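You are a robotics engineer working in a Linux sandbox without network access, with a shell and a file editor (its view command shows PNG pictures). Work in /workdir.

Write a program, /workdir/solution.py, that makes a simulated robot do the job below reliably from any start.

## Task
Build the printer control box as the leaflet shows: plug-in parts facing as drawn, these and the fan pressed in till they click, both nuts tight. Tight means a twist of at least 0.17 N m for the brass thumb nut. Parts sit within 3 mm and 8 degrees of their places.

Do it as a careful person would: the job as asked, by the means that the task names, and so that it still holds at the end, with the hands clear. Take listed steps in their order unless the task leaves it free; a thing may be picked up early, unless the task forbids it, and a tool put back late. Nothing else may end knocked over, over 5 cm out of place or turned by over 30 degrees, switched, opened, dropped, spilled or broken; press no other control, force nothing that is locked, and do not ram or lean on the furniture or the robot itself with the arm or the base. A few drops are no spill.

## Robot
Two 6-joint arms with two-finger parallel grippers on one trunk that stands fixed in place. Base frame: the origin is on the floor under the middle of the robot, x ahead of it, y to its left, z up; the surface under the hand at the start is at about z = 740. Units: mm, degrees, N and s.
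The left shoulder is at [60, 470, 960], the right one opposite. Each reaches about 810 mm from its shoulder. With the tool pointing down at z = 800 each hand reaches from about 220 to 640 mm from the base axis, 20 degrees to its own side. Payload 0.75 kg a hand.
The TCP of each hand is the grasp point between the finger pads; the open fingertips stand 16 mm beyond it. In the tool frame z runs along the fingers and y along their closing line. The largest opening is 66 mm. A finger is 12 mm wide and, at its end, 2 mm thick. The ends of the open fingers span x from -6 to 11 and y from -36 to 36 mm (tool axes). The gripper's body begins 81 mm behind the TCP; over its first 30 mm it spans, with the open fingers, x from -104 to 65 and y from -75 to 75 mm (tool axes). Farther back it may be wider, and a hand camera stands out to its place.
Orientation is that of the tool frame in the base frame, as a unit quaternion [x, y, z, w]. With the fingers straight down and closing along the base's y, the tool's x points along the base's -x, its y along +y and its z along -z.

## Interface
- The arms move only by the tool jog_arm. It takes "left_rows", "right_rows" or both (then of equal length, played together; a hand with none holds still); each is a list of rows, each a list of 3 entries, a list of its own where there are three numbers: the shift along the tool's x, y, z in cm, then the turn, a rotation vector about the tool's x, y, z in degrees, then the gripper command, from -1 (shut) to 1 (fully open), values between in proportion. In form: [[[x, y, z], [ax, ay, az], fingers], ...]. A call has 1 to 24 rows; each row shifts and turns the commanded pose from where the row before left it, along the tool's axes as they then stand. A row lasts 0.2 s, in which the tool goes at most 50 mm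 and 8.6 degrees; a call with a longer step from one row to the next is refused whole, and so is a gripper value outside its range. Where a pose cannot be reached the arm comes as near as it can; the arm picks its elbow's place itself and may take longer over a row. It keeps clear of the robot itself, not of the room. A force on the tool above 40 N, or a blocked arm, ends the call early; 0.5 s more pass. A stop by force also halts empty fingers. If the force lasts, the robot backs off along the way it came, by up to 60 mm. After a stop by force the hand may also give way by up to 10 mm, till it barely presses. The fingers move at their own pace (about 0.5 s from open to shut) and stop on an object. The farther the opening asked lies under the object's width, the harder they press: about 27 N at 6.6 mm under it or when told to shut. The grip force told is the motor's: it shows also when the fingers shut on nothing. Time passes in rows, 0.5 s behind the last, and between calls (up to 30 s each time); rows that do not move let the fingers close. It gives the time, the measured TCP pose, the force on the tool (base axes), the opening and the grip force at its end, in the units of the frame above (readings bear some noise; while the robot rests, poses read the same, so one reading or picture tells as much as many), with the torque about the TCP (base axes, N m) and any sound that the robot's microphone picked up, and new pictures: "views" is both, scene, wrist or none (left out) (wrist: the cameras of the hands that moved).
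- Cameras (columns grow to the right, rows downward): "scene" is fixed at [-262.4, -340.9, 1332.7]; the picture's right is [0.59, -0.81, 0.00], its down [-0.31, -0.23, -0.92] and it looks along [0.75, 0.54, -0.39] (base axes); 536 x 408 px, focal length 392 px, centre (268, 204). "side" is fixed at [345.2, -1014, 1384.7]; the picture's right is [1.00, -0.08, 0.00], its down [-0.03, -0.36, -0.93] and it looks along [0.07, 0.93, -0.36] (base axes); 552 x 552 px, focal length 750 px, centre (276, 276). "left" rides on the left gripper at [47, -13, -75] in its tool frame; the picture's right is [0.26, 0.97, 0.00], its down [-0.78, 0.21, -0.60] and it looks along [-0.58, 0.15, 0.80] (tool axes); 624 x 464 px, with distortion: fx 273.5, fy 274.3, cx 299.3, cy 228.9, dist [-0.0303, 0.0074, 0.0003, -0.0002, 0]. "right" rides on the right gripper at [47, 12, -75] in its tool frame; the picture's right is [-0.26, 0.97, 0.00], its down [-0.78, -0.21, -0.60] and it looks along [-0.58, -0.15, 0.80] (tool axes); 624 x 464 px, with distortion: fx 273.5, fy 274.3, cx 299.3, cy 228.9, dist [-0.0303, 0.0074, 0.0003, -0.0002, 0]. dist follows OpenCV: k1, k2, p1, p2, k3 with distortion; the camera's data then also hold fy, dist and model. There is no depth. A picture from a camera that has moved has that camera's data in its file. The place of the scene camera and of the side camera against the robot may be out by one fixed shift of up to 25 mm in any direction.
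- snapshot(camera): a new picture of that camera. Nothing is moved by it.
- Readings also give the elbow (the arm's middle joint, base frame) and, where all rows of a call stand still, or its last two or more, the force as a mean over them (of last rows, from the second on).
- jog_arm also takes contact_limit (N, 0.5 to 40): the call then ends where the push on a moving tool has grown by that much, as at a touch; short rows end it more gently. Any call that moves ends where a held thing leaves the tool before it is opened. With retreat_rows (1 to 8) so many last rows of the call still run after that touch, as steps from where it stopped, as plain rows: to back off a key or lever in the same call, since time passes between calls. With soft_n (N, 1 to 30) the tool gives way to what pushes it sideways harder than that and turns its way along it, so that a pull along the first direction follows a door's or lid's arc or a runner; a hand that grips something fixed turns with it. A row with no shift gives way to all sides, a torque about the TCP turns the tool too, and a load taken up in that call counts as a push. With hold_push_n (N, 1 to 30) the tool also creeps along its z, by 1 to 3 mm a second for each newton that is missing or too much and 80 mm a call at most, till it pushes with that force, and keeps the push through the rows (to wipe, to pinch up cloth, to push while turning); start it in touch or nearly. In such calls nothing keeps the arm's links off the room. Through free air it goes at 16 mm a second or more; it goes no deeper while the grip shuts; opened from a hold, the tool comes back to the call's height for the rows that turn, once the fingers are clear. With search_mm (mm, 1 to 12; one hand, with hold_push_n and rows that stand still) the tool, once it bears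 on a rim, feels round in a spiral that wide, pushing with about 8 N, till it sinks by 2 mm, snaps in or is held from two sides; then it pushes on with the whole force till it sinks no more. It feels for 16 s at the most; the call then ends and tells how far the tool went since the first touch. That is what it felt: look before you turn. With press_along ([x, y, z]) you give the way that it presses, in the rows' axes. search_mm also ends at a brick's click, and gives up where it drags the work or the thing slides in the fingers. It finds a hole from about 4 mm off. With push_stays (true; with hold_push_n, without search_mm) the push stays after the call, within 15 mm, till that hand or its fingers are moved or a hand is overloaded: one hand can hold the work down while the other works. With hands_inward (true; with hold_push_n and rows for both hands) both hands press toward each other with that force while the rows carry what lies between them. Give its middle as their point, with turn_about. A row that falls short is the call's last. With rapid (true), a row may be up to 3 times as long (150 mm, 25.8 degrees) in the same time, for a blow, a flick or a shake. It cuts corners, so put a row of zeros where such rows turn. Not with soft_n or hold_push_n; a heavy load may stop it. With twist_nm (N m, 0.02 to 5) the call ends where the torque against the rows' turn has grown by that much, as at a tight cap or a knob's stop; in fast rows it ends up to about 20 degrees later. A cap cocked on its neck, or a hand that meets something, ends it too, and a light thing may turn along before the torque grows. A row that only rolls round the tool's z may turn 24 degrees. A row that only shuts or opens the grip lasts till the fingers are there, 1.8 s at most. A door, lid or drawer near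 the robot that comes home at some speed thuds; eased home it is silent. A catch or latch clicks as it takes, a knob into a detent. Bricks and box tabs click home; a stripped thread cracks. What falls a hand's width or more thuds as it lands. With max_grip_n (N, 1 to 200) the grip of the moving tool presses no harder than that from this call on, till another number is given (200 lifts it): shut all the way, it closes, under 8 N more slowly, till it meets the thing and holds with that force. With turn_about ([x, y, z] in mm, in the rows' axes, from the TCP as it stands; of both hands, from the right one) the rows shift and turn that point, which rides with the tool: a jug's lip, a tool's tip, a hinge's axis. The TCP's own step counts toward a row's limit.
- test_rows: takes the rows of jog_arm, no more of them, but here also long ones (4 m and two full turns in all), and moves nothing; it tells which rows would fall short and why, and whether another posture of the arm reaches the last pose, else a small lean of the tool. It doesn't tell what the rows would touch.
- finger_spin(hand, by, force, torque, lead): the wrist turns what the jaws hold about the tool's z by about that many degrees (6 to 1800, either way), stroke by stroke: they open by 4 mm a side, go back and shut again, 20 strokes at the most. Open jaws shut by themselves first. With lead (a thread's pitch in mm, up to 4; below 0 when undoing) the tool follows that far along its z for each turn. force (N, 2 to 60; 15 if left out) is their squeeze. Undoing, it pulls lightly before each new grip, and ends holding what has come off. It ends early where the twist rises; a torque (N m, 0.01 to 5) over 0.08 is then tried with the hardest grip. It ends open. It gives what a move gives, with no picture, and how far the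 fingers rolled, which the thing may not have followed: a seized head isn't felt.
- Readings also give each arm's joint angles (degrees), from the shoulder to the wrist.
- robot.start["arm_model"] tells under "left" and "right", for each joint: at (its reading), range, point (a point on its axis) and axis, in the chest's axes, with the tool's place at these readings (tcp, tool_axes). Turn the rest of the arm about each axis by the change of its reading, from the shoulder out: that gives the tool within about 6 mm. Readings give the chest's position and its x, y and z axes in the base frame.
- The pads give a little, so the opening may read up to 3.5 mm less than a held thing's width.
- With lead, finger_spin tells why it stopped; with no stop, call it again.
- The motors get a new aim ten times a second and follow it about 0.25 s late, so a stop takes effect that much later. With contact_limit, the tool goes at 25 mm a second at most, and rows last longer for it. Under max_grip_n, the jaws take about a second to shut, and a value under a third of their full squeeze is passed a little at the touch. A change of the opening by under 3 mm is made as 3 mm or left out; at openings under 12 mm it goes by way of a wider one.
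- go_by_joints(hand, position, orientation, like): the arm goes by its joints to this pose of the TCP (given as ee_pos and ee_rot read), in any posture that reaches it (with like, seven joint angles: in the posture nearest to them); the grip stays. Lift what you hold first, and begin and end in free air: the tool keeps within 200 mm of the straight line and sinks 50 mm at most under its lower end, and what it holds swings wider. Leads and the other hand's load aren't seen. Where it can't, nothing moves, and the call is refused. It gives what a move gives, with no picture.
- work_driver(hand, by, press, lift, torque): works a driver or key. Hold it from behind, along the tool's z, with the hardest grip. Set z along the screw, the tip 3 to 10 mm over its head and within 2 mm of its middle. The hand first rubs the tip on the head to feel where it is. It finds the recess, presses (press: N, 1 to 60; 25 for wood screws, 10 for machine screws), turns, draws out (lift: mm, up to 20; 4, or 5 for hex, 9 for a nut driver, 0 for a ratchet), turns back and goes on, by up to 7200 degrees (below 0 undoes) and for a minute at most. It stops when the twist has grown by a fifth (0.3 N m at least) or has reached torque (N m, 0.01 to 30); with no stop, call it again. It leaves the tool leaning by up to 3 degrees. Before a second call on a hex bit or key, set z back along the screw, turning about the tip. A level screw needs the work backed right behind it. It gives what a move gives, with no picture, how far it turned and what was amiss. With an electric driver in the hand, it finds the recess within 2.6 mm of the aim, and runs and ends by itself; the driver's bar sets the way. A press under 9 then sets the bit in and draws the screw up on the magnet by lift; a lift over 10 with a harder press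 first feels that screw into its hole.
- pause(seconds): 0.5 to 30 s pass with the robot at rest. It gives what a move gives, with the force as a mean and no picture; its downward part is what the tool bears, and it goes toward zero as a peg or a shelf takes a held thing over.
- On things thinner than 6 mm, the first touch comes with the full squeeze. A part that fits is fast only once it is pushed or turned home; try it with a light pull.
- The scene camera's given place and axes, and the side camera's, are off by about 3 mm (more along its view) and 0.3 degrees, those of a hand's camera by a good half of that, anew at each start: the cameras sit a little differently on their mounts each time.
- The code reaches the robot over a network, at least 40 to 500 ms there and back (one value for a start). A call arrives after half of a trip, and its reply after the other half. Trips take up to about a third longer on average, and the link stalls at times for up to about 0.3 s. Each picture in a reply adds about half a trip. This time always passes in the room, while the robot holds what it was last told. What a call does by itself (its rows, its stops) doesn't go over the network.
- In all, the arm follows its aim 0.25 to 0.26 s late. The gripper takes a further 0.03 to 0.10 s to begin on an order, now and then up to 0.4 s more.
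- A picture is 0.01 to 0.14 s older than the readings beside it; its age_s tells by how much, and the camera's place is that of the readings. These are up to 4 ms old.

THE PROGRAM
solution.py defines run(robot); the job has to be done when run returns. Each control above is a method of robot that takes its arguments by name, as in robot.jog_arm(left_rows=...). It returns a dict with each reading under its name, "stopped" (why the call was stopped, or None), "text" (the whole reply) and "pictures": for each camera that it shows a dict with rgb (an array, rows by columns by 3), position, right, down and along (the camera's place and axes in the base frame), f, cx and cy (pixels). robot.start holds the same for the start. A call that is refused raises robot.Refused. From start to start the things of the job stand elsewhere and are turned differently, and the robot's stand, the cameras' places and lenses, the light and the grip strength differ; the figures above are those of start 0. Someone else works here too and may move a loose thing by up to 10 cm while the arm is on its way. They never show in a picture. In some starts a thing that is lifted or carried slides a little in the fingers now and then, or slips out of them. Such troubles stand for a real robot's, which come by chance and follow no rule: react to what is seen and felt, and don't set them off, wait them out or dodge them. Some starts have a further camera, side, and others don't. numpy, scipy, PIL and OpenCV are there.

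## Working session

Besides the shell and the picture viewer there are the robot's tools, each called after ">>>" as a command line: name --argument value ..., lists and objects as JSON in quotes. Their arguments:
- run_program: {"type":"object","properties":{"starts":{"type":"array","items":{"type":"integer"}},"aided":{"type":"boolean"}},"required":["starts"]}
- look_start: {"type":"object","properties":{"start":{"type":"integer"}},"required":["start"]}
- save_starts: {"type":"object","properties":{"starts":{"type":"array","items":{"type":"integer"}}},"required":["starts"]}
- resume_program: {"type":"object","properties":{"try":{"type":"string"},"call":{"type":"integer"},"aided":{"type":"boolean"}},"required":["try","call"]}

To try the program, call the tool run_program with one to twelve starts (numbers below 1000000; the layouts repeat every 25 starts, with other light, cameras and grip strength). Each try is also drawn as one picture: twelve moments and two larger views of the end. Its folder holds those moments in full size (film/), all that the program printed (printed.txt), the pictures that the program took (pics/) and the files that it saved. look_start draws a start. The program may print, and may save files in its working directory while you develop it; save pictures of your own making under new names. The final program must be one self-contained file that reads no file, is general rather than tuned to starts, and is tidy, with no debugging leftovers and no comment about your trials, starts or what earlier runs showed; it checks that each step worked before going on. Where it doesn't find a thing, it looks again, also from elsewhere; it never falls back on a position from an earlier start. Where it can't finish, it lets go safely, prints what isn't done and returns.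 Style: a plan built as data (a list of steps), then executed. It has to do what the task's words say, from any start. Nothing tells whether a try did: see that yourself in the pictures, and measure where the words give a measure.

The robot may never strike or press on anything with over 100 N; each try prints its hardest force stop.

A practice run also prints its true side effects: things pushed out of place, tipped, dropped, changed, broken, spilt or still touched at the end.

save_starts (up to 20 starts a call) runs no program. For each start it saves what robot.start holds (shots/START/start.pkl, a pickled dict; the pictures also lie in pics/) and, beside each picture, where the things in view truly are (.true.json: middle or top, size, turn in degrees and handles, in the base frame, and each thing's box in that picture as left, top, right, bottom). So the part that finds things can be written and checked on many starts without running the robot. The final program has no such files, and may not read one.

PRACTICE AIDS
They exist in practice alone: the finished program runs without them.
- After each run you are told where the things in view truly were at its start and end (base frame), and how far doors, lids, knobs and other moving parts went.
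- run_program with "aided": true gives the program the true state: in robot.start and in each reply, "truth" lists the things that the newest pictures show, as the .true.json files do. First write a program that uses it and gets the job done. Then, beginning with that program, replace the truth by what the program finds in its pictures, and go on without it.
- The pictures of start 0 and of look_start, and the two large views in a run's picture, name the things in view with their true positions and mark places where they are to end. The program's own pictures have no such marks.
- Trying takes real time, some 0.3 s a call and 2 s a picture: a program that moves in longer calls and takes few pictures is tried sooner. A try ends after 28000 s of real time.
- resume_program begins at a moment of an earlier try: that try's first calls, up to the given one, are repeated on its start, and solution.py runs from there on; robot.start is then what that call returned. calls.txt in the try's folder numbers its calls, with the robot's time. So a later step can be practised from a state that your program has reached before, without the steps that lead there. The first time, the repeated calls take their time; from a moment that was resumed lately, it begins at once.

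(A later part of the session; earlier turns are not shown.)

```bash
cd /workdir; cat src/b_vision.py
```

```text
# ---------------------------------------------------------------- pictures and shapes

# Each material's spread of tint and its colours from shade to glare, with the bench balanced to BENCH_COLOUR.
BENCH_COLOUR = np.array([190.0, 155.0, 110.0])
PALETTE = {
    "wood": (0.02, "50381f 805f3d 9c7b50 b49060 b8966b c09f76 caac85 dcc098"),
    "fibre": (0.02, "44301e 63462d 7a5e44 815f41 8b6a4b 9d7852 a9845d b8956f"),
    "black": (0.03, "090807 101710 1d150f 1e1b19 1c2019 332f2c 383028 45403b 534f4b 6b665e 737373 908d8e"),
    "grey": (0.025, "6b5e50 837360 8d8b8f be9f91 baab96 bdb09f b8b0aa 9a9488 dcd0c0 f5ecdd"),
    "blue": (0.06, "0b131e 0a1931 0c2232 222837 162e51 283e61 2d548d 465c80 4775ac 7798ba 2c62b4 a0c0e8"),
    "purple": (0.07, "2c1830 38184c 523565 6a5376 5f2d8c"),
    "red": (0.06, "53140e 461910 ae2c23 a3372d 994136 c83028 d87068"),
    "green": (0.042, "294521 323f1f 46874a 4c844b 658a58 60945c 4ca856 80c084"),
    "circuit": (0.04, "182c1a 26502f 315938 3a553a 496045 6b7c63 3c7448"),
    "orange": (0.055, "4f1f08 76330c 6f3719 a1501f b16030 dc7430 e89058"),
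    "brass": (0.04, "3d2b0f 583a14 6e420f 7a5925 98701c ae8639 c8a352 e9cc84 fbe6a0 fff6c0"),
}
COLOUR = {name: k for k, name in enumerate([*PALETTE, "steel"])}


def colour_table():
    """For every colour, in steps of four levels: the chance of each material. Steel may mirror anything."""
    def features(rgb, width):
        r, g, b = np.log(rgb + 20.0).T
        return np.c_[(r - g) / width, (b - g) / width, (r + g + b) / 0.55].astype(np.float32)

    densities = []
    for width, codes in PALETTE.values():
        grid = features(np.indices((64, 64, 64)).reshape(3, -1).T * 4 + 2, width)
        swatches = features(np.reshape(list(bytes.fromhex(codes)), (-1, 3)), width)
        densities.append(np.mean([(1 + norm(grid - one) ** 2 / 6) ** -4.5 for one in swatches], axis=0) / width ** 2)
    densities = np.array(densities).T
    shares = densities * [0.4 if name in ("wood", "fibre") else 0.05 for name in PALETTE]
    chances = densities / (densities + shares.sum(1, keepdims=True) - shares + 1e-3)
    steel = np.maximum(chances[:, COLOUR["grey"]], 0.6 - 0.4 * chances[:, COLOUR["black"]])
    return np.c_[chances, steel].astype(np.float32)


CHANCES = colour_table()


class Shape:
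    """A thing made of convex solids, each given as (colour, corner points).

    A nest may hide it below `sunk`. A thin plate looks much the same at these `leans` about its x.
    """

    def __init__(self, solids, spacing=1.0, sunk=-np.inf, leans=()):
        self.sunk, self.leans = sunk, leans
        self.solids = solids  # dev
        self.faces, self.first_faces, normals, colours, edges = [], [], [], [], {}
        for number, (colour, corners) in enumerate(solids):
            self.first_faces.append(len(self.faces))
            planes = ConvexHull(corners).equations
            for plane in planes[np.unique(np.round(planes, 4) + 0.0, axis=0, return_index=True)[1]]:
                ring = np.flatnonzero(np.abs(corners @ plane[:3] + plane[3]) < 0.02)
                spokes = corners[ring] - corners[ring].mean(0)
                ring = ring[np.argsort(np.arctan2(spokes @ np.cross(plane[:3], spokes[0]), spokes @ spokes[0]))]
                for a, b in zip(ring, np.roll(ring, -1)):
                    edge = edges.setdefault((number, min(a, b), max(a, b)), [corners[a], corners[b]])
                    edge.append(len(self.faces))
                self.faces.append(corners[ring])
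                normals.append(plane[:3])
                colours.append(COLOUR[colour])
        self.normals, self.colours = np.array(normals), np.array(colours)
        self.anchors = np.array([face[0] for face in self.faces])
        self.corners = np.concatenate(self.faces)
        self.starts = np.cumsum([0] + [len(face) for face in self.faces])
        points, tangents, sides = [], [], []
        for a, b, *pair in edges.values():
            count = int(round(norm(b - a) / spacing))
            for k in range(count):
                points.append(a + (b - a) * (k + 0.5) / count)
                tangents.append(unit(b - a))
                sides.append((pair[0], pair[-1]))
        self.points, self.tangents, self.sides = np.array(points), np.array(tangents), np.array(sides)
        self.middle = (self.corners.min(0) + self.corners.max(0)) / 2
        self.half = np.ptp(self.corners, axis=0) / 2

    def distance(self, points, far):
        """How far at least each point is from the shape (below zero: inside), up to `far`."""
        distances = np.full(len(points), float(far))
        near = np.flatnonzero((np.abs(points - self.middle) < self.half + far).all(1))
        if len(near):
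            heights = self.normals @ points[near].T - np.sum(self.normals * self.anchors, axis=1)[:, None]
            distances[near] = np.min([faces.max(0) for faces in np.split(heights, self.first_faces[1:])], axis=0)
        return np.minimum(distances, far)


def box(colour, x, y, z):
    """A block from its three ranges; a single number is a width about zero."""
    spans = [(-s / 2, s / 2) if np.isscalar(s) else s for s in (x, y, z)]
    return colour, np.array(list(itertools.product(*spans)), float)


def prism(colour, x, y, z, radius, sides=12):
    angles = 2 * np.pi * np.arange(sides) / sides
    return colour, np.array([(x + radius * np.cos(a), y + radius * np.sin(a), h) for a in angles for h in z])


def frame(colour, x, y, z, length, width, wall):
    """Four walls round a pocket of this length and width."""
    a, b = length / 2, width / 2
    return ([box(colour, sorted((x + s * a, x + s * (a + wall))), (y - b - wall, y + b + wall), z) for s in (-1, 1)]
            + [box(colour, (x - a, x + a), sorted((y + s * b, y + s * (b + wall))), z) for s in (-1, 1)])


class Lens:
    def __init__(self, picture):
        self.height, self.width = picture["rgb"].shape[:2]
        self.focal = np.array([picture["f"], picture.get("fy", picture["f"])])
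        self.centre = np.array([picture["cx"], picture["cy"]])
        matrix = np.array([[self.focal[0], 0, self.centre[0]], [0, self.focal[1], self.centre[1]], [0, 0, 1]])
        self.maps = cv2.initUndistortRectifyMap(matrix, np.array(picture.get("dist", np.zeros(5)), float), None,
                                                matrix, (self.width, self.height), cv2.CV_32FC1)
        self.rays = self.ray(np.dstack(np.meshgrid(np.arange(self.width), np.arange(self.height)))).astype(np.float32)

    def straighten(self, rgb):
        return cv2.remap(rgb, *self.maps, cv2.INTER_CUBIC, borderMode=cv2.BORDER_REPLICATE)

    def project(self, points):
        return points[..., :2] / np.maximum(points[..., 2:], 5.0) * self.focal + self.centre

    def ray(self, pixels):
        flat = (np.asarray(pixels) - self.centre) / self.focal
        return np.concatenate([flat, np.ones_like(flat[..., :1])], axis=-1)

    def render(self, shape, T):
        """Nearness (1 / depth) and face number (-1 for none) at each pixel; T is in the camera's frame."""
        nearness = np.zeros((self.height, self.width), np.float32)
        faces = np.full(nearness.shape, -1, np.int16)
        pixels = self.project(carry(T, shape.corners))
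        normals = shape.normals @ T[:3, :3].T
        offsets = np.sum(normals * carry(T, shape.anchors), axis=1)
        low = np.maximum(np.floor(np.minimum.reduceat(pixels, shape.starts[:-1])), 0).astype(int)
        high = np.minimum(np.maximum.reduceat(pixels, shape.starts[:-1]) + 2, (self.width, self.height)).astype(int)
        for k in np.flatnonzero((offsets < -0.5) & (high > low).all(1)):
            window = np.s_[low[k, 1]:high[k, 1], low[k, 0]:high[k, 0]]
            inside = np.zeros(faces[window].shape, np.uint8)
            ring = pixels[shape.starts[k]:shape.starts[k + 1]] - low[k]
            cv2.fillConvexPoly(inside, np.round(ring * 16).astype(np.int32), 1, shift=4)
            near = self.rays[window] @ (normals[k] / offsets[k]).astype(np.float32)
            front = (inside > 0) & (near > nearness[window])
            nearness[window][front] = near[front]
            faces[window][front] = k
        return nearness, faces


def sample(image, pixels, mode=cv2.INTER_LINEAR):
    pixels = np.asarray(pixels, np.float32)
    return cv2.remap(image, pixels[..., 0], pixels[..., 1], mode, borderMode=cv2.BORDER_REPLICATE)


def widen(mask, by):
    return cv2.dilate(mask.astype(np.uint8), cv2.getStructuringElement(cv2.MORPH_ELLIPSE, (2 * by + 1,) * 2)) > 0


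def spread(position, rotation):
    """A pose covariance from standard deviations, each one number or three."""
    return np.diag(np.r_[np.ones(3) * position, np.ones(3) * rotation] ** 2)


def turned(covariance, T):
    both = np.kron(np.eye(2), T[:3, :3])
    return both @ covariance @ both.T


def about(covariance, pivot):
    """The covariance of a pose whose turns go about a point this far from its origin."""
    lever = np.eye(6)
    lever[:3, 3:] = np.radians(np.cross(np.eye(3), pivot))
    return lever @ covariance @ lever.T


class Fit:
    """A pose, its covariance, and how well the picture bears it out."""

    def __init__(self, T, covariance, edges=0.0, colours=0.0, area=0):
        self.T, self.covariance = T, covariance
        self.edges, self.colours, self.area = edges, colours, area

    def moved(self, by):
        return Fit(by @ self.T, turned(self.covariance, by), self.edges, self.colours, self.area)

    @property
    def merit(self):
        return (self.colours - 0.35) * self.area * (0.3 + self.edges)


class View:
    """One picture of a hand camera. Poses go in and out in the frame that `camera` is given in."""

    def __init__(self, lens, rgb, camera, hidden):
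        self.lens, self.camera, self.hidden = lens, camera, hidden
        self.aloft = False
        self.image = cv2.GaussianBlur(rgb.astype(np.float32), (0, 0), 0.6)
        level = np.clip(self.image / 4, 0, 63).astype(np.int32)
        self.codes = level @ np.array([64 * 64, 64, 1], np.int32)

    def chance(self, *colours):
        """The chance at each pixel of the likeliest of these materials."""
        return CHANCES[:, colours].max(1)[self.codes]

    def pixels(self, points):
        return self.lens.project(carry(inverse(self.camera), points))

    def on_level(self, pixels, height):
        rays = self.lens.ray(pixels) @ self.camera[:3, :3].T
        return self.camera[:3, 3] + rays * (height - self.camera[2, 3]) / np.minimum(rays[..., 2:], -1e-3)

    def shows(self, pixels, margin=3):
        size = np.array([self.lens.width, self.lens.height])
        spots = np.clip(np.round(pixels).astype(int), 0, size - 1)
        return ((pixels > margin) & (pixels < size - 1 - margin)).all(-1) & ~self.hidden[spots[..., 1], spots[..., 0]]

    def backdrop(self, things):
        """The nearness and the material (-1 for none) that these things give each pixel."""
        nearness, colours = np.zeros(self.hidden.shape, np.float32), np.full(self.hidden.shape, -1)
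        for thing in things:
            near, faces = self.lens.render(thing.shape, inverse(self.camera) @ thing.T)
            front = near > nearness
            nearness[front], colours[front] = near[front], thing.shape.colours[faces[front]]
        return nearness, colours

    def past(self, things, margin=3, colours=range(len(COLOUR))):
        """This view without the pixels that these things cover, or cover with these colours."""
        view = copy.copy(self)
        view.hidden = self.hidden | widen(np.isin(self.backdrop(things)[1], colours), margin)
        return view

    def share(self, shape, T):
        """How much of the shape lies in the free part of the picture."""
        return self.shows(self.pixels(carry(T, shape.points))).mean()

    def lowest_shown(self, shape, local):
        """The height in a thing's own frame below which it may be hidden by what it stands in."""
        return shape.sunk if (self.camera @ local)[2, 2] > 0.85 and not self.aloft else -np.inf

    def outline(self, shape, local):
        """The edge points in sight, their pixels and normals, and the faces on their two sides."""
        nearness, faces = self.lens.render(shape, local)
        points = carry(local, shape.points)
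        pixels = self.lens.project(points)
        along = self.lens.project(points + 0.1 * shape.tangents @ local[:3, :3].T) - pixels
        normals = unit(along[:, ::-1] * (1, -1))
        beside = pixels[:, None] + normals[:, None] * [[-1.3], [1.3]]
        flanks = sample(faces, beside, cv2.INTER_NEAREST)
        a, b = flanks.T
        seen = (self.shows(pixels) & (flanks[:, :, None] == shape.sides[:, None]).any((1, 2))
                & (sample(nearness, beside, cv2.INTER_NEAREST).min(1) * (points[:, 2] - 1) < 1)
                & ((np.minimum(a, b) < 0) | (shape.colours[a] != shape.colours[b])
                   | (np.sum(shape.normals[a] * shape.normals[b], axis=1) < 0.8)))
        seen &= shape.points[:, 2] > self.lowest_shown(shape, local)
        return shape.points[seen], pixels[seen], normals[seen], flanks[seen]

    def colour_borders(self, pixels, normals, colours, reach):
        """How far along each normal the first colour gives way to the second (-1: anything else)."""
        steps = np.arange(-reach - 2.5, reach + 3)
        spots = np.round(pixels[:, None] + normals[:, None] * steps[:, None]).astype(int)
        rows, columns = np.clip(spots[..., 1], 0, self.lens.height - 1), np.clip(spots[..., 0], 0, self.lens.width - 1)
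        a, b = (CHANCES[self.codes[rows, columns], side[:, None]] for side in colours.T)
        contrast = np.where(colours[:, :1] < 0, 1 - b, a) - np.where(colours[:, 1:] < 0, 1 - a, b)
        response = np.lib.stride_tricks.sliding_window_view(contrast, 6, axis=1) @ (np.array([1, 2, 2, -2, -2, -1]) / 10)
        offsets = np.arange(-reach, reach + 1)
        best = np.argmax(response * np.exp(-0.5 * (offsets / reach) ** 2), axis=1)
        strength = np.clip(2 * response[np.arange(len(best)), best] - 0.3, 0, 1)
        return offsets[best], strength

    def sharp_borders(self, pixels, normals, reach):
        """How far along each normal the nearest clear edge lies, to a fraction of a pixel."""
        steps = np.arange(-reach - 1, reach + 1.1, 0.5)
        profile = sample(self.image, pixels[:, None] + normals[:, None] * steps[:, None])
        profile = profile ** 2 / (2 * profile.mean(1, keepdims=True) + 1)
        slope = norm(profile[:, 2:] - profile[:, :-2])
        before, here, after = slope[:, :-2], slope[:, 1:-1], slope[:, 2:]
        peaks = (here > before) & (here >= after)
        best = np.argmax(peaks * np.minimum(here, 30) * np.exp(-0.5 * (steps[2:-2] / reach) ** 2), axis=1)
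        before, here, after, found = (v[np.arange(len(best)), best] for v in (before, here, after, peaks))
        offsets = steps[2:-2][best] + 0.25 * (before - after) / np.minimum(before - 2 * here + after, -1e-3)
        return offsets * found, np.clip((here - 3) / 8, 0, 1) * found

    def agreement(self, shape, T):
        """The share of the thing's pixels that have the right colour, and their number."""
        local = inverse(self.camera) @ T
        nearness, faces = self.lens.render(shape, local)
        spots = np.nonzero((faces >= 0) & ~self.hidden)
        heights = (self.lens.rays[spots] / nearness[spots][:, None] - local[:3, 3]) @ local[:3, 2]
        chances = CHANCES[self.codes[spots], shape.colours[faces[spots]]][heights > self.lowest_shown(shape, local)]
        return chances.sum() / max(len(chances), 1), len(chances)

    def halo(self, shape, T, colours):
        """How much of these colours shows in a band round the thing."""
        inside = self.lens.render(shape, inverse(self.camera) @ T)[1] >= 0
        band = widen(inside, 8) & ~widen(inside, 3) & ~self.hidden
        return self.chance(*colours)[band].sum() / (band.sum() + 1)

    def fit(self, shape, T, covariance, reaches=(8, 5, 3, 2, 2), start=None):
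        """Slides the shape onto the picture: first by colours, at two pixels and less by edges."""
        back = inverse(self.camera)
        expected, prior = back @ T, np.linalg.inv(turned(covariance, back))
        local = expected if start is None else back @ start
        for reach in reaches:
            points, pixels, normals, flanks = self.outline(shape, local)
            if len(points) < 12:
                return Fit(T, covariance)
            if reach > 2:
                colours = np.where(flanks < 0, -1, shape.colours[flanks])
                offsets, strength = self.colour_borders(pixels, normals, colours, reach)
            else:
                offsets, strength = self.sharp_borders(pixels, normals, reach)
            targets = pixels + normals * offsets[:, None]
            worth, outward = 12 / np.sqrt(len(points)), (flanks < 0) @ np.array([-1.0, 1.0])
            for round_ in range(4):
                seen = carry(local, points)
                misses = np.sum((targets - self.lens.project(seen)) * normals, axis=1)
                push = normals * self.lens.focal / seen[:, 2:]
                push = np.c_[push, -np.sum(push * seen[:, :2], axis=1) / seen[:, 2]]
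                J = np.c_[push, np.radians(np.cross(seen - local[:3, 3], push))]
                weights = worth * strength / (1 + (misses * (1 + round_) / reach) ** 2)
                # Blur may swell or shrink the whole outline a little, which says nothing of the pose.
                swell = weights * outward
                weighted = J.T * weights - np.outer(J.T @ swell, swell) / (swell @ outward + 12)
                knowledge = weighted @ J + prior
                local = nudge(local, np.linalg.solve(knowledge, weighted @ misses + prior @ gap(local, expected)))
        edges = float(np.mean(strength * (np.abs(misses) < 0.8)))
        return Fit(local, np.linalg.inv(knowledge), edges,
                   *self.agreement(shape, self.camera @ local)).moved(self.camera)

    def fit_closely(self, shape, T, covariance, reaches=(8, 5, 3, 2, 2)):
        """The best of a fit by colours and of some by edges alone, which shade and glare cannot mislead."""
        fits, scores = [], []
        for lean in (0, *shape.leans):
            guess = T @ pose(shape.middle) @ turn(x=lean) @ pose(-shape.middle)
            starts = [pose(step * self.camera[:3, 1]) @ guess for step in (-2.4, -1.2, 0, 1.2, 2.4) if not lean]
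            for passes, start in [(reaches, None)] + [((2, 2, 2), start) for start in starts]:
                fits.append(self.fit(shape, guess, covariance, passes, start))
                miss = gap(guess, fits[-1].T)
                doubt = miss @ np.linalg.solve(covariance, miss) / 70 + 0.1 * bool(lean)
                scores.append(fits[-1].edges + fits[-1].colours / 2 - doubt)
        return fits[np.argmax(scores)]
```

```bash
cd /workdir; cat src/j_builder.py
```

```text
# ---------------------------------------------------------------- handling the things

IN_HAND = spread((1.2, 0.3, 0.4), (1.5, 3, 1.5))
SLID_IN_HAND = spread((3, 0.3, 3), (1.5, 5, 1.5))
BOX_DRIFT = spread((1.5, 1.5, 0.3), (0.1, 0.1, 0.6))
# How far above its seat each thing first meets what takes it.
LEAD_IN = {"main board": 8, "hood": 14, "nut": 5, "fan": 9}
# How deep a push fit may go without force, if that is farther than usual; what goes deeper has missed.
FREE_WAY = {"driver": 9, "fan": 12}
# Where to feel for an opening, along the tool's x and y.
FEELERS = [(0, 0), (1, 0), (-1, 0), (0, 0.9), (0, -0.9), (0, 0), (2.1, 0), (-2.1, 0)]
# The twists tried on a nut, in N m: the later ones are for a grip that slips before the first is reached.
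NUT_TORQUES = (0.3, 0.3, 0.26, 0.26, 0.22, 0.22, 0.2, 0.2)
THREAD_PITCH = 1.0
ON_NUT = shift(z=21.5) @ DOWN
ROLL_RANGE = 160.0
# While it is filled, the middle of the case stands this far behind the bench's front edge, and this far from the robot.
FROM_EDGE, FROM_ROBOT = 68.0, 345.0
# The main board tips when it is pressed behind the line through its two rear pegs.
TIPPING_LINE = np.array(PEGS[:2])


def shown(thing, fit):
    """Whether a picture bears a fit out; glare may wash the colours out and leave the edges."""
    return fit.edges > (0.48 if thing.kind in BIG else 0.36) and fit.edges + 2 * fit.colours > 1.2


class Builder:
    def __init__(self, robot):
        self.robot, self.bench = robot, Bench()
        self.hands = [Hand(robot, name, self.bench) for name in ("left", "right")]
        self.case_home = None
        self.finder, self.planner = Finder(self.bench, self.hands), Planner(self.bench, self.hands)

    @property
    def case(self):
        return self.bench.one("case")

    @property
    def box_top(self):
        return max((thing for thing in self.bench.box() if thing.kind in BIG), key=lambda thing: thing.seat[2, 3])

    def see(self, hand, thing, T, covariance):
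        """Where a loose thing is, seen from where the hand stands; None if it is not near T.

        One picture may cast doubt on which way round a part lies, but not again once several have settled that.
        """
        unsettled = sum(self.bench.tries_at(thing.middle)) < 2
        near = [other for other in self.bench.all(*SMALL) if other is not thing and norm(other.middle - thing.middle) < 60]
        view = hand.view(hand.shoot()).past(near, 1)
        fit = view.fit_closely(thing.shape, T, covariance, (14, 9, 5, 3, 2, 2))
        seen = Thing(thing.kind, fit.T)
        miss = np.r_[seen.middle - carry(T, thing.shape.middle), gap(T, fit.T)[3:]]
        log('see', thing.kind, fit.edges, fit.colours, miss, self.bench.rise_to_rest(seen))  # dev
        dump('see', hand, thing, fit)  # dev
        if thing.kind == "nut":
            miss[3:] = angle(T[:3, 2], fit.T[:3, 2]), 180 * (unsettled and neck_evidence(fit.T, [view]) < -0.08), 0
        elif thing.kind in SMALL and unsettled:
            miss[3:] = gap(T, likeliest_turn(thing.shape, fit.T, [view]))[3:]
        if not shown(thing, fit) or norm(miss[:3]) > 10 or norm(miss[3:]) > 14:
            return None
        # How far away a small part is shows as much in the level that it lies on as in its size.
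        rise, sight = self.bench.rise_to_rest(seen), seen.middle - view.camera[:3, 3]
        resting = thing.kind in SMALL and thing.seat is None and -3 < rise < 6
        return pose(resting * rise / 2 * sight / sight[2]) @ fit.T

    def take_hold(self, thing, way):
        """Brings the fingers round a thing, looking twice on the way, and shuts them."""
        hand, T = self.finder.call(way.hand), thing.T
        out = way_out(T @ way.grasp)
        hand.set_jaws(min(way.opening + 14, FULL_OPENING))
        hover = next(pose(rise * out) for rise in HOVER + np.arange(0, 19, 6)
                     if rise > HOVER + 15 or hand.leeway(pose(rise * out) @ T @ way.grasp) > 8)
        self.bench.tried.append(T @ way.grasp)
        hand.move(hover @ T @ way.grasp)
        for height, covariance in ((10, spread((3, 3, 2), (2, 2, 5))), (0, spread((1.5, 1.5, 1), (1, 1, 3)))):
            T = self.see(hand, thing, T, covariance)
            if T is None:
                hand.line(pose(HOVER * out) @ hand.tool)
                self.finder.find_again(thing)
                raise Trouble("the %s was not where it had been" % thing.kind)
            if height:
                hand.set_jaws(way.opening)
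                if norm(gap(hand.tool, hover @ T @ way.grasp)[:2]) > 4:
                    hand.reach(hover @ T @ way.grasp, 3)
            hand.reach(pose(height * out) @ T @ way.grasp, 1.2 if height else 0.7)
        hand.set_jaws(0)
        thing.T, self.finder.shots = T, []
        log('grip', way.width, hand.opening)  # dev
        if not (way.width - 4.5 if way.rest is None else way.width / 2 - 1) < hand.opening < way.width + 2:
            self.release(hand, way.opening)
            self.finder.find_again(thing)
            raise Trouble("the %s was not gripped" % thing.kind)
        hand.held, hand.way, hand.grip = thing, way, inverse(way.grasp)
        hand.grip[[0, 2], 3] = (inverse(hand.tool) @ T)[[0, 2], 3]
        return hand

    def release(self, hand, opening):
        hand.relax()
        if hand.held:
            hand.held.T = hand.tool @ hand.grip
        hand.set_jaws(opening)
        hand.held = None
        for rise in (7, HOVER - 7):
            hand.step(pose(rise * way_out(hand.tool)) @ hand.tool)

    def see_in_hand(self, hand, anew=False):
        """Measures how the held thing sits in the fingers, and gives the picture.

        A plug-in part is hard to tell from its socket, so its first measure stands unless it has plainly slid.
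        """
        view, thing = hand.view(hand.shoot()), hand.held
        thing.T, view.aloft = hand.tool @ hand.grip, True
        pivot = carry(hand.tool, PINCH) - thing.T[:3, 3]
        near, slid = (view.fit_closely(thing.shape, thing.T, about(turned(covariance, hand.tool), pivot), reaches)
                      for covariance, reaches in ((IN_HAND, (8, 5, 3, 2, 2)), (SLID_IN_HAND, (16, 12, 8, 5, 3, 2, 2))))
        fit = slid if slid.edges > near.edges + 0.15 * anew else near
        kept = view.fit(thing.shape, thing.T, spread(0.1, 0.1), (2,)).edges
        moved = anew or thing.kind in LEAD_IN or kept < min(0.35 * hand.grip_edges, 0.45 * fit.edges)
        log('in hand', 'NEW' if anew else 'SLID' if moved and norm(gap(thing.T, fit.T)) > 2 else '', kept, fit.edges, fit.colours, gap(hand.grip, inverse(hand.tool) @ fit.T) if moved else '', hand.opening)  # dev
        dump('hand', hand, thing, fit if moved else Fit(thing.T, None))  # dev
        if hand.opening < 0.4 * hand.way.width - 1 or (hand.opening < 1 and fit.colours < 0.5):
            hand.held = None
            self.finder.find_again(thing)
            raise Trouble("the %s slipped out of the fingers" % thing.kind)
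        hand.grip_edges = fit.edges if moved else kept
        if moved:
            hand.grip, thing.T, hand.askew = inverse(hand.tool) @ fit.T, fit.T, fit.edges < 0.42
        return view

    def fit_box(self, view, covariance, covers):
        """The fit of the uppermost big thing in the case, or None if too little of it shows."""
        top = self.box_top
        view = view.past([part for part in self.bench.box() if part.kind in SMALL and part.seat[2, 3] >= top.seat[2, 3]]
                         + [*covers], 6)
        shape = SHAPES["slotted hood"] if top.kind == "hood" else top.shape
        coarse = view.fit(top.shape, top.T, covariance, (14, 9, 5, 3)).T
        fits = [view.fit(shape, top.T, covariance, reaches, start) for reaches, start in (
            ((3, 2, 2), coarse), ((9, 5, 3, 2, 2), None), ((2, 2, 2), None))]
        return max(fits, key=lambda fit: fit.edges) if view.share(top.shape, top.T) > 0.15 else None

    def see_box(self, view, covariance, covers=()):
        """Measures where the case stands."""
        fit = self.fit_box(view, covariance, covers)
        if fit:
            log('box', self.box_top.kind, fit.edges, fit.colours, gap(self.box_top.T, fit.T))  # dev
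            dump('box', LASTHAND[0], self.box_top, fit)  # dev
            if fit.edges < 0.33 or fit.colours < 0.5:
                raise Trouble("the case was not where it had been")
            self.bench.move_box(fit.T @ inverse(self.box_top.seat))

    def box_comes_along(self, hand):
        """Lifts the held thing a little, and tells whether what lies under it in the case rises with it."""
        hand.relax()
        for lift in (4.5, 3):
            hand.step(shift(z=lift) @ hand.tool)
            fit = self.fit_box(hand.view(hand.shoot()), spread((1.5, 1.5, 3), (3, 3, 1)), [hand.held])
            rise = carry(fit.T @ inverse(self.box_top.T), hand.held.T[:3, 3])[2] - hand.held.T[2, 3] if fit else 0
            log('rose', rise, fit and fit.edges)  # dev
            if rise > 1.5:
                return True
        return False

    def pick_up(self, thing, way):
        hand = self.take_hold(thing, way)
        if thing.kind in SMALL and self.box_top.kind == "main board" and self.case.covers(thing.middle):
            tool = hand.tool
            self.see_box(hand.view(hand.shoot()), spread(5, 1.5), [thing])
            if self.box_comes_along(hand):
                hand.sink(tool, (3, 1, -1))
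                self.release(hand, way.opening)
                self.finder.find_again(thing)
                raise Trouble("the %s was caught in the box" % thing.kind)
        for rise in (6, 22):
            hand.step(shift(z=rise) @ hand.tool)
        self.see_in_hand(hand, anew=True)
        return hand

    def set_down(self, hand, goal, rest):
        """Lets the held thing go at `goal`, and looks whether it has come to rest as expected."""
        def aim():
            tool = goal @ inverse(hand.grip)
            return tool if hand.reaches(tool, -2.5) and hand.leeway(shift(z=6) @ tool) > -3 else goal @ hand.way.grasp

        thing = hand.held
        hand.move(shift(z=15) @ aim())
        self.see_in_hand(hand)
        tool = aim()
        with contextlib.suppress(Trouble):
            hand.reach(shift(z=4) @ tool, 1.5)
            hand.sink(tool, np.arange(2, -7, -1.2))
        self.release(hand, hand.way.width + 12)
        self.bench.rested.append(rest)
        T = self.see(hand, thing, rest, spread(3, 5))
        thing.T = rest if T is None else nudge(rest, gap(rest, T) * (1, 1, 0, 0, 0, 1))
        if T is None:
            self.finder.find_again(thing)

    def move_aside(self, thing, keep_off):
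        try:
            way = self.planner.way(thing, [], keep_off)
        except NoWay:
            way = self.planner.way(thing, [], keep_off, rough=True)
        self.set_down(self.pick_up(thing, way), way.goal, way.rest)

    def choose(self, kind, goals):
        """A loose thing of this kind and its way to the goals. One in the case comes first; one hemmed in is freed."""
        for _ in range(3):
            if not self.bench.loose(kind):
                self.finder.find_parts(kind)
            strays = [thing for thing in self.bench.loose(kind) if self.case.covers(thing.middle)]
            things = sorted(strays or self.bench.loose(kind), key=lambda thing: (
                angle(thing.T[:3, 2], UP) + 100 * sum(self.bench.tries_at(thing.middle)) + norm(gap(thing.T, goals[0])[:3]) / 10))
            if not things:
                raise Trouble("no %s was found" % kind)
            for thing in things:
                with contextlib.suppress(NoWay):
                    return thing, self.planner.way(thing, goals)
            with contextlib.suppress(NoWay):
                if any(self.make_room(thing, goals) for thing in things):
                    continue
            self.finder.find_again(things[0])
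        raise Trouble("no hand could get a grip on the %s" % kind)

    def make_room(self, thing, goals):
        """Clears the way for a thing that has none; tells whether anything could be moved.

        For a big thing the small parts go from where it lies and is to lie. A small part goes to a free spot
        itself, or else the nearest loose thing beside it does.
        """
        def distance(other):
            return other.shape.distance(carry(inverse(other.T), thing.middle[None]), FAR)[0]

        if thing.kind in BIG:
            bare = copy.copy(self.bench)
            bare.things = self.bench.others(*self.bench.loose(*SMALL))
            way = Planner(bare, self.hands).way(thing, goals)
            return any([self.clear_area(carry(T, 1.15 * thing.shape.corners)) for T in (way.goal, way.start)])
        for other in sorted(self.bench.loose(*RESTS), key=lambda other: distance(other) + FAR * (other.kind in BIG)):
            if distance(other) < FAR:
                with contextlib.suppress(NoWay):
                    self.move_aside(other, obstacle(thing.middle + box("black", 60, 60, 60)[1]))
                    return True
        return False

    def clear_area(self, corners):
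        """Moves the small parts aside that lie within these corners or close by, and gives them."""
        area = obstacle(corners)
        parts = [part for part in self.bench.loose(*SMALL) if area.shape.distance(carry(part.T, part.shape.corners), FAR).min() < 6]
        for part in parts:
            self.move_aside(part, area)
        return parts

    def bring(self, kind, seat):
        """Gets a loose thing of this kind into a hand that can build it in; gives the hand and the seat it is held for."""
        for _ in range(6):
            case = levelled(self.case.T, BENCH)
            self.bench.move_box(case)
            thing, way = self.choose(kind, [case @ seat @ turn(z=yaw) for yaw in range(0, 360, SYMMETRY.get(kind, 360))])
            if kind in BIG and way.rest is None:
                # A big thing will hide the case, which is therefore measured beforehand in the same posture.
                self.hover(way.hand, shift(z=17) @ way.goal @ way.grasp)
            hand = self.pick_up(thing, way)
            if way.rest is None:
                return hand, inverse(case) @ way.goal
            self.set_down(hand, way.goal, way.rest)
            self.bench.tried.pop()
        raise Trouble("the %s could not be turned the right way up" % kind)

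    def hover(self, hand, tool):
        """Measures the box from above a tool pose in it, and gives that pose as it then stands."""
        in_case = inverse(self.case.T) @ tool
        self.finder.call(hand).jaws = FULL_OPENING
        hand.move(shift(z=HOVER) @ tool)
        self.see_box(hand.view(hand.shoot()), spread(5, 1.5))
        return self.case.T @ in_case

    def enter(self, hand, seat, went_in):
        """Lines the held thing up over its seat and feels round there till `went_in` says so; gives the tool's goal."""
        def aim():
            tool = self.case.T @ seat @ inverse(hand.grip)
            if hand.askew or not hand.reaches(tool, -2.5):
                raise Trouble("the %s lay askew in the fingers" % thing.kind)
            return tool

        thing = hand.held
        rim = LEAD_IN.get(thing.kind, SOCKET_DEPTH)
        hand.move(shift(z=rim + 22) @ aim())
        self.see_box(self.see_in_hand(hand), spread(5, 1.5), [thing])
        for feeler in np.array(FEELERS) * (1 if thing.kind in SMALL else 2.5):
            hand.reach(shift(z=rim + 6) @ aim(), 1.5)
            self.see_box(self.see_in_hand(hand), BOX_DRIFT, [thing])
            tool = shift(*(unit(hand.tool[:2, :2].T).T @ feeler)) @ aim()
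            hand.reach(shift(z=rim + 2) @ tool, 0.6)
            log('feeler', feeler)  # dev
            if went_in(hand, tool, rim):
                thing.seat = seat
                return tool
        raise Trouble("the %s did not go in" % thing.kind)

    def drops_on(self, hand, tool, rim):
        """Lowers a thing that goes on without force, and lifts it again if it is held up."""
        height = hand.sink(tool, np.arange(rim, -1.5, -1.5), 4)
        hand.shoot(); log('entered', hand.held.kind, rim - height, 'true', true_gap(hand.held, inverse(self.case.T) @ tool @ hand.grip, self.case))  # dev
        if height > 3:
            hand.step(shift(z=5) @ hand.tool)
        return height <= 3

    def catches(self, hand, tool, rim):
        """Lowers and presses a push fit. In doubt it is lifted a little: a socket that has caught it comes along."""
        hand.clicked = False
        depth = rim - hand.sink(tool, np.arange(rim, rim - 6.5, -1.5), 3.5)
        hand.shoot(); log('entered', hand.held.kind, depth, 'true', true_gap(hand.held, inverse(self.case.T) @ tool @ hand.grip, self.case))  # dev
        hand.press_till_click(tool, 28 if depth > 0.4 else 14, 1.8)
        if hand.clicked or 1.2 < depth < FREE_WAY.get(hand.held.kind, 4.4):
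            return True
        if not self.box_comes_along(hand):
            return False
        hand.sink(tool, np.arange(rim, rim - 6.5, -1.5), 3.5)
        hand.press_till_click(tool, 28, 1.8)
        return True

    def confirm(self, hand, thing):
        """Checks by a picture that a thing is on its seat; gives how far above that it seems to stand."""
        hand.set_jaws(FULL_OPENING)
        view = hand.view(hand.shoot())
        seat, thing.seat = thing.seat, None
        with contextlib.suppress(Trouble):
            self.see_box(view, spread(3, 1), [thing])
        T = self.case.T @ seat
        fit = view.fit_closely(thing.shape, T, spread((0.7, 0.7, 3), 4), (12, 8, 5, 3, 2, 2))
        miss = gap(T, fit.T)
        log('confirm', thing.kind, fit.edges, fit.colours, miss, 'true', true_gap(thing, seat, self.case))  # dev
        dump('seat', hand, thing, fit)  # dev
        level = norm(miss[3:5]) < (15 if thing.kind in SMALL else 2.5)
        if not (shown(thing, fit) and level and norm(miss[:2]) < 4 and -4 < miss[2] < 6.5):
            self.finder.find_again(thing)
            raise Trouble("the %s was not on its seat" % thing.kind)
        thing.T, thing.seat = T, seat
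        return miss[2]

    def slide_box(self, handle, offset):
        """Slides the case over the bench, holding it by this part."""
        self.bench.move_box(levelled(self.case.T, BENCH))
        way = self.planner.way(handle, [pose(offset) @ handle.T])
        hand = self.take_hold(handle, way)
        hand.line(pose(offset) @ hand.tool)
        self.release(hand, way.opening + 8)
        self.bench.move_box(handle.T @ inverse(handle.seat))
        self.find_box()

    def find_box(self):
        top = self.box_top
        self.finder.find_again(top)
        self.bench.move_box(levelled(top.T @ inverse(top.seat), BENCH))

    # ------------------------------------------------------------ the steps

    def look_over_bench(self):
        self.bench.things.clear()
        self.finder.survey()
        self.case.seat, self.case_home = pose(), self.case.T[:3, 3]
        self.finder.find_parts(*SMALL)

    def draw_case_near(self):
        place = max(self.bench.front + FROM_EDGE, FROM_ROBOT)
        offset = np.r_[place - self.case.T[0, 3], 0, 0]
        corners = carry(self.case.T, self.case.shape.corners)
        self.clear_area(np.r_[corners, corners + offset])
        self.slide_box(self.case, offset)
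        if abs(self.case.T[0, 3] - place) > 20:
            raise Trouble("the case did not come along")

    def lay_on(self, kind, seat):
        hand, seat = self.bring(kind, seat)
        thing = hand.held
        hand.sink(self.enter(hand, seat, self.drops_on), (-1, -2.5))
        self.release(hand, hand.way.width + 8)
        self.confirm(hand, thing)

    def plug_in(self, kind, seat):
        part = self.bench.built_in(kind, seat) or self.standing_in(kind, seat)
        if not part:
            hand, seat = self.bring(kind, seat)
            part = hand.held
            self.enter(hand, seat, self.catches)
            self.release(hand, hand.way.width + 6)
            part.clicked, part.T = hand.clicked, self.case.T @ seat
            hand.shoot(); log('released', part.clicked, true_gap(part, seat, self.case))  # dev
        if not part.clicked:
            self.press_home(part)

    def standing_in(self, kind, seat):
        """A part entered as loose that stands in the mouth of this socket, and is now entered as built in."""
        for part, yaw in itertools.product(self.bench.loose(kind), range(0, 360, SYMMETRY.get(kind, 360))):
            miss = gap(self.case.T @ seat @ turn(z=yaw), part.T)
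            if norm(miss[:2]) < 4 and miss[2] < LEAD_IN.get(kind, SOCKET_DEPTH) - 1 and norm(miss[3:]) < 15:
                part.seat = seat @ turn(z=yaw)
                return part

    def pressing_poses(self, part):
        """Tool poses with the fingertips on top of a seated part, and their opening.

        The fan is pressed on its frame. Where the main board would tip, one finger holds it down by its heat sink.
        """
        a = b = part.seat[:2, 3] + (0, 2 * (part.kind == "driver"))
        if part.kind == "fan":
            a, b = a - (18, 0), b + (18, 0)
        elif np.linalg.det(a - TIPPING_LINE) > 0 < a[0]:
            b = np.array([-4, -1])
        opening = max(round(norm(b - a)) - 2, 0)
        closing = heading(b - a) if opening else PINCHES[part.kind][0].closing
        top = self.case.T @ shift(*(a + b) / 2, part.seat[2, 3] + 2 * part.shape.half[2]) @ turn(z=closing - 90)
        return np.array([top @ turn(z=towards) @ turn(y=lean) @ turn(z=side - towards) @ DOWN @ pose(-FINGER_TIP)
                         for towards in range(0, 360, 180 if opening else 30)
                         for lean in range(0, 40, 5) for side in (0, 180)]), opening

    def press_home(self, part):
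        """Presses with the fingertips on a part that stands in its socket, till it clicks."""
        tools, opening = self.pressing_poses(part)
        hand, tool = self.planner.reach_down(tools, opening)
        tool = self.hover(hand, tool)
        hand.set_jaws(opening)
        hand.clicked = False
        rim = LEAD_IN.get(part.kind, SOCKET_DEPTH)
        hand.reach(shift(z=rim + 2) @ tool, 0.7)
        hand.sink(tool, np.arange(rim, -5, -1.5))
        hand.press_till_click(tool, 36, 4)
        height = hand.tool[2, 3] - tool[2, 3]  # dev
        self.release(hand, opening)
        part.clicked = hand.clicked
        hand.shoot(); log('pressed home', part.clicked, height, true_gap(part, part.seat, self.case))  # dev
        if not part.clicked:
            self.finder.find_again(part)
            raise Trouble("the %s did not click" % part.kind)

    def grip_nut(self, hand, nut, along):
        """Winds the open hand all the way back and shuts it on a nut, with the nut this far along the tool's x."""
        hand.relax()
        hand.set_jaws(38)
        hand.roll(-ROLL_RANGE, 22)
        for _ in range(3):
            T = self.see(hand, nut, nut.T, spread((3, 3, 1.5), (1, 1, 15)))
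            if T is None:
                raise Trouble("the nut was not seen on its stud")
            nut.T = T
            tool = pose(T[:3, 3]) @ turn(z=heading(-hand.tool[:3, 0])) @ ON_NUT @ shift(-along)
            if norm(gap(hand.tool, tool)[:3] * (1, 1, 0.6)) < 1.2:
                break
            hand.reach(tool, 0.7)
        hand.set_jaws(0)
        hand.press(hand.tool, 4)

    def screw_tight(self, seat):
        """Runs a nut down in long strokes, then twists it till it has twice withstood more than what is tight."""
        nut = self.bench.built_in("nut", seat)
        hand, tool = self.planner.reach_down(np.array([nut.T @ turn(z=yaw) @ ON_NUT for yaw in range(0, 360, 30)]), 38)
        hand.reach(shift(z=3) @ self.hover(hand, tool))
        for _ in range(9):
            self.grip_nut(hand, nut, 2.0)
            stroke, resisted = hand.roll(ROLL_RANGE, 6, twist_nm=0.12)
            nut.seat = seat @ shift(z=max(nut.seat[2, 3] - seat[2, 3] - THREAD_PITCH * stroke / 360, 0))
            log('stroke', stroke, hand.opening, hand.reply[hand.name + '_wrist_force'], 'true', true_gap(nut, seat, self.case))  # dev
            if resisted:
                break
        withstood = 0
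        for torque in NUT_TORQUES:
            if withstood < 2:
                self.grip_nut(hand, nut, FINGER_TIP[0])
                withstood += hand.twist(torque)
                log('twisted', torque, withstood, hand.joints[5])  # dev
        self.release(hand, 38)
        if self.confirm(hand, nut) + nut.seat[2, 3] - seat[2, 3] > 3 or withstood < 2:
            raise Trouble("the nut did not come tight on the hood")

    def put_box_back(self):
        self.slide_box(self.box_top, (self.case_home - self.case.T[:3, 3]) * (1, 1, 0))
        if norm(self.case_home - self.case.T[:3, 3]) > 30:
            raise Trouble("the box did not come along")

    def clear_hands(self):
        for hand in self.hands:
            if hand.held and hand.held.seat is None:
                self.see_in_hand(hand)
                self.set_down(hand, hand.way.start, hand.way.start)
            elif hand.held or hand.leeway(hand.tool) < 5:
                self.release(hand, min(hand.opening + 12, FULL_OPENING))
        for hand in self.hands:
            hand.park()

    def recover(self):
        """Gets ready for a new attempt: nothing in the hands, and the case's place known."""
        self.clear_hands()
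        if self.bench.box():
            self.find_box()
```

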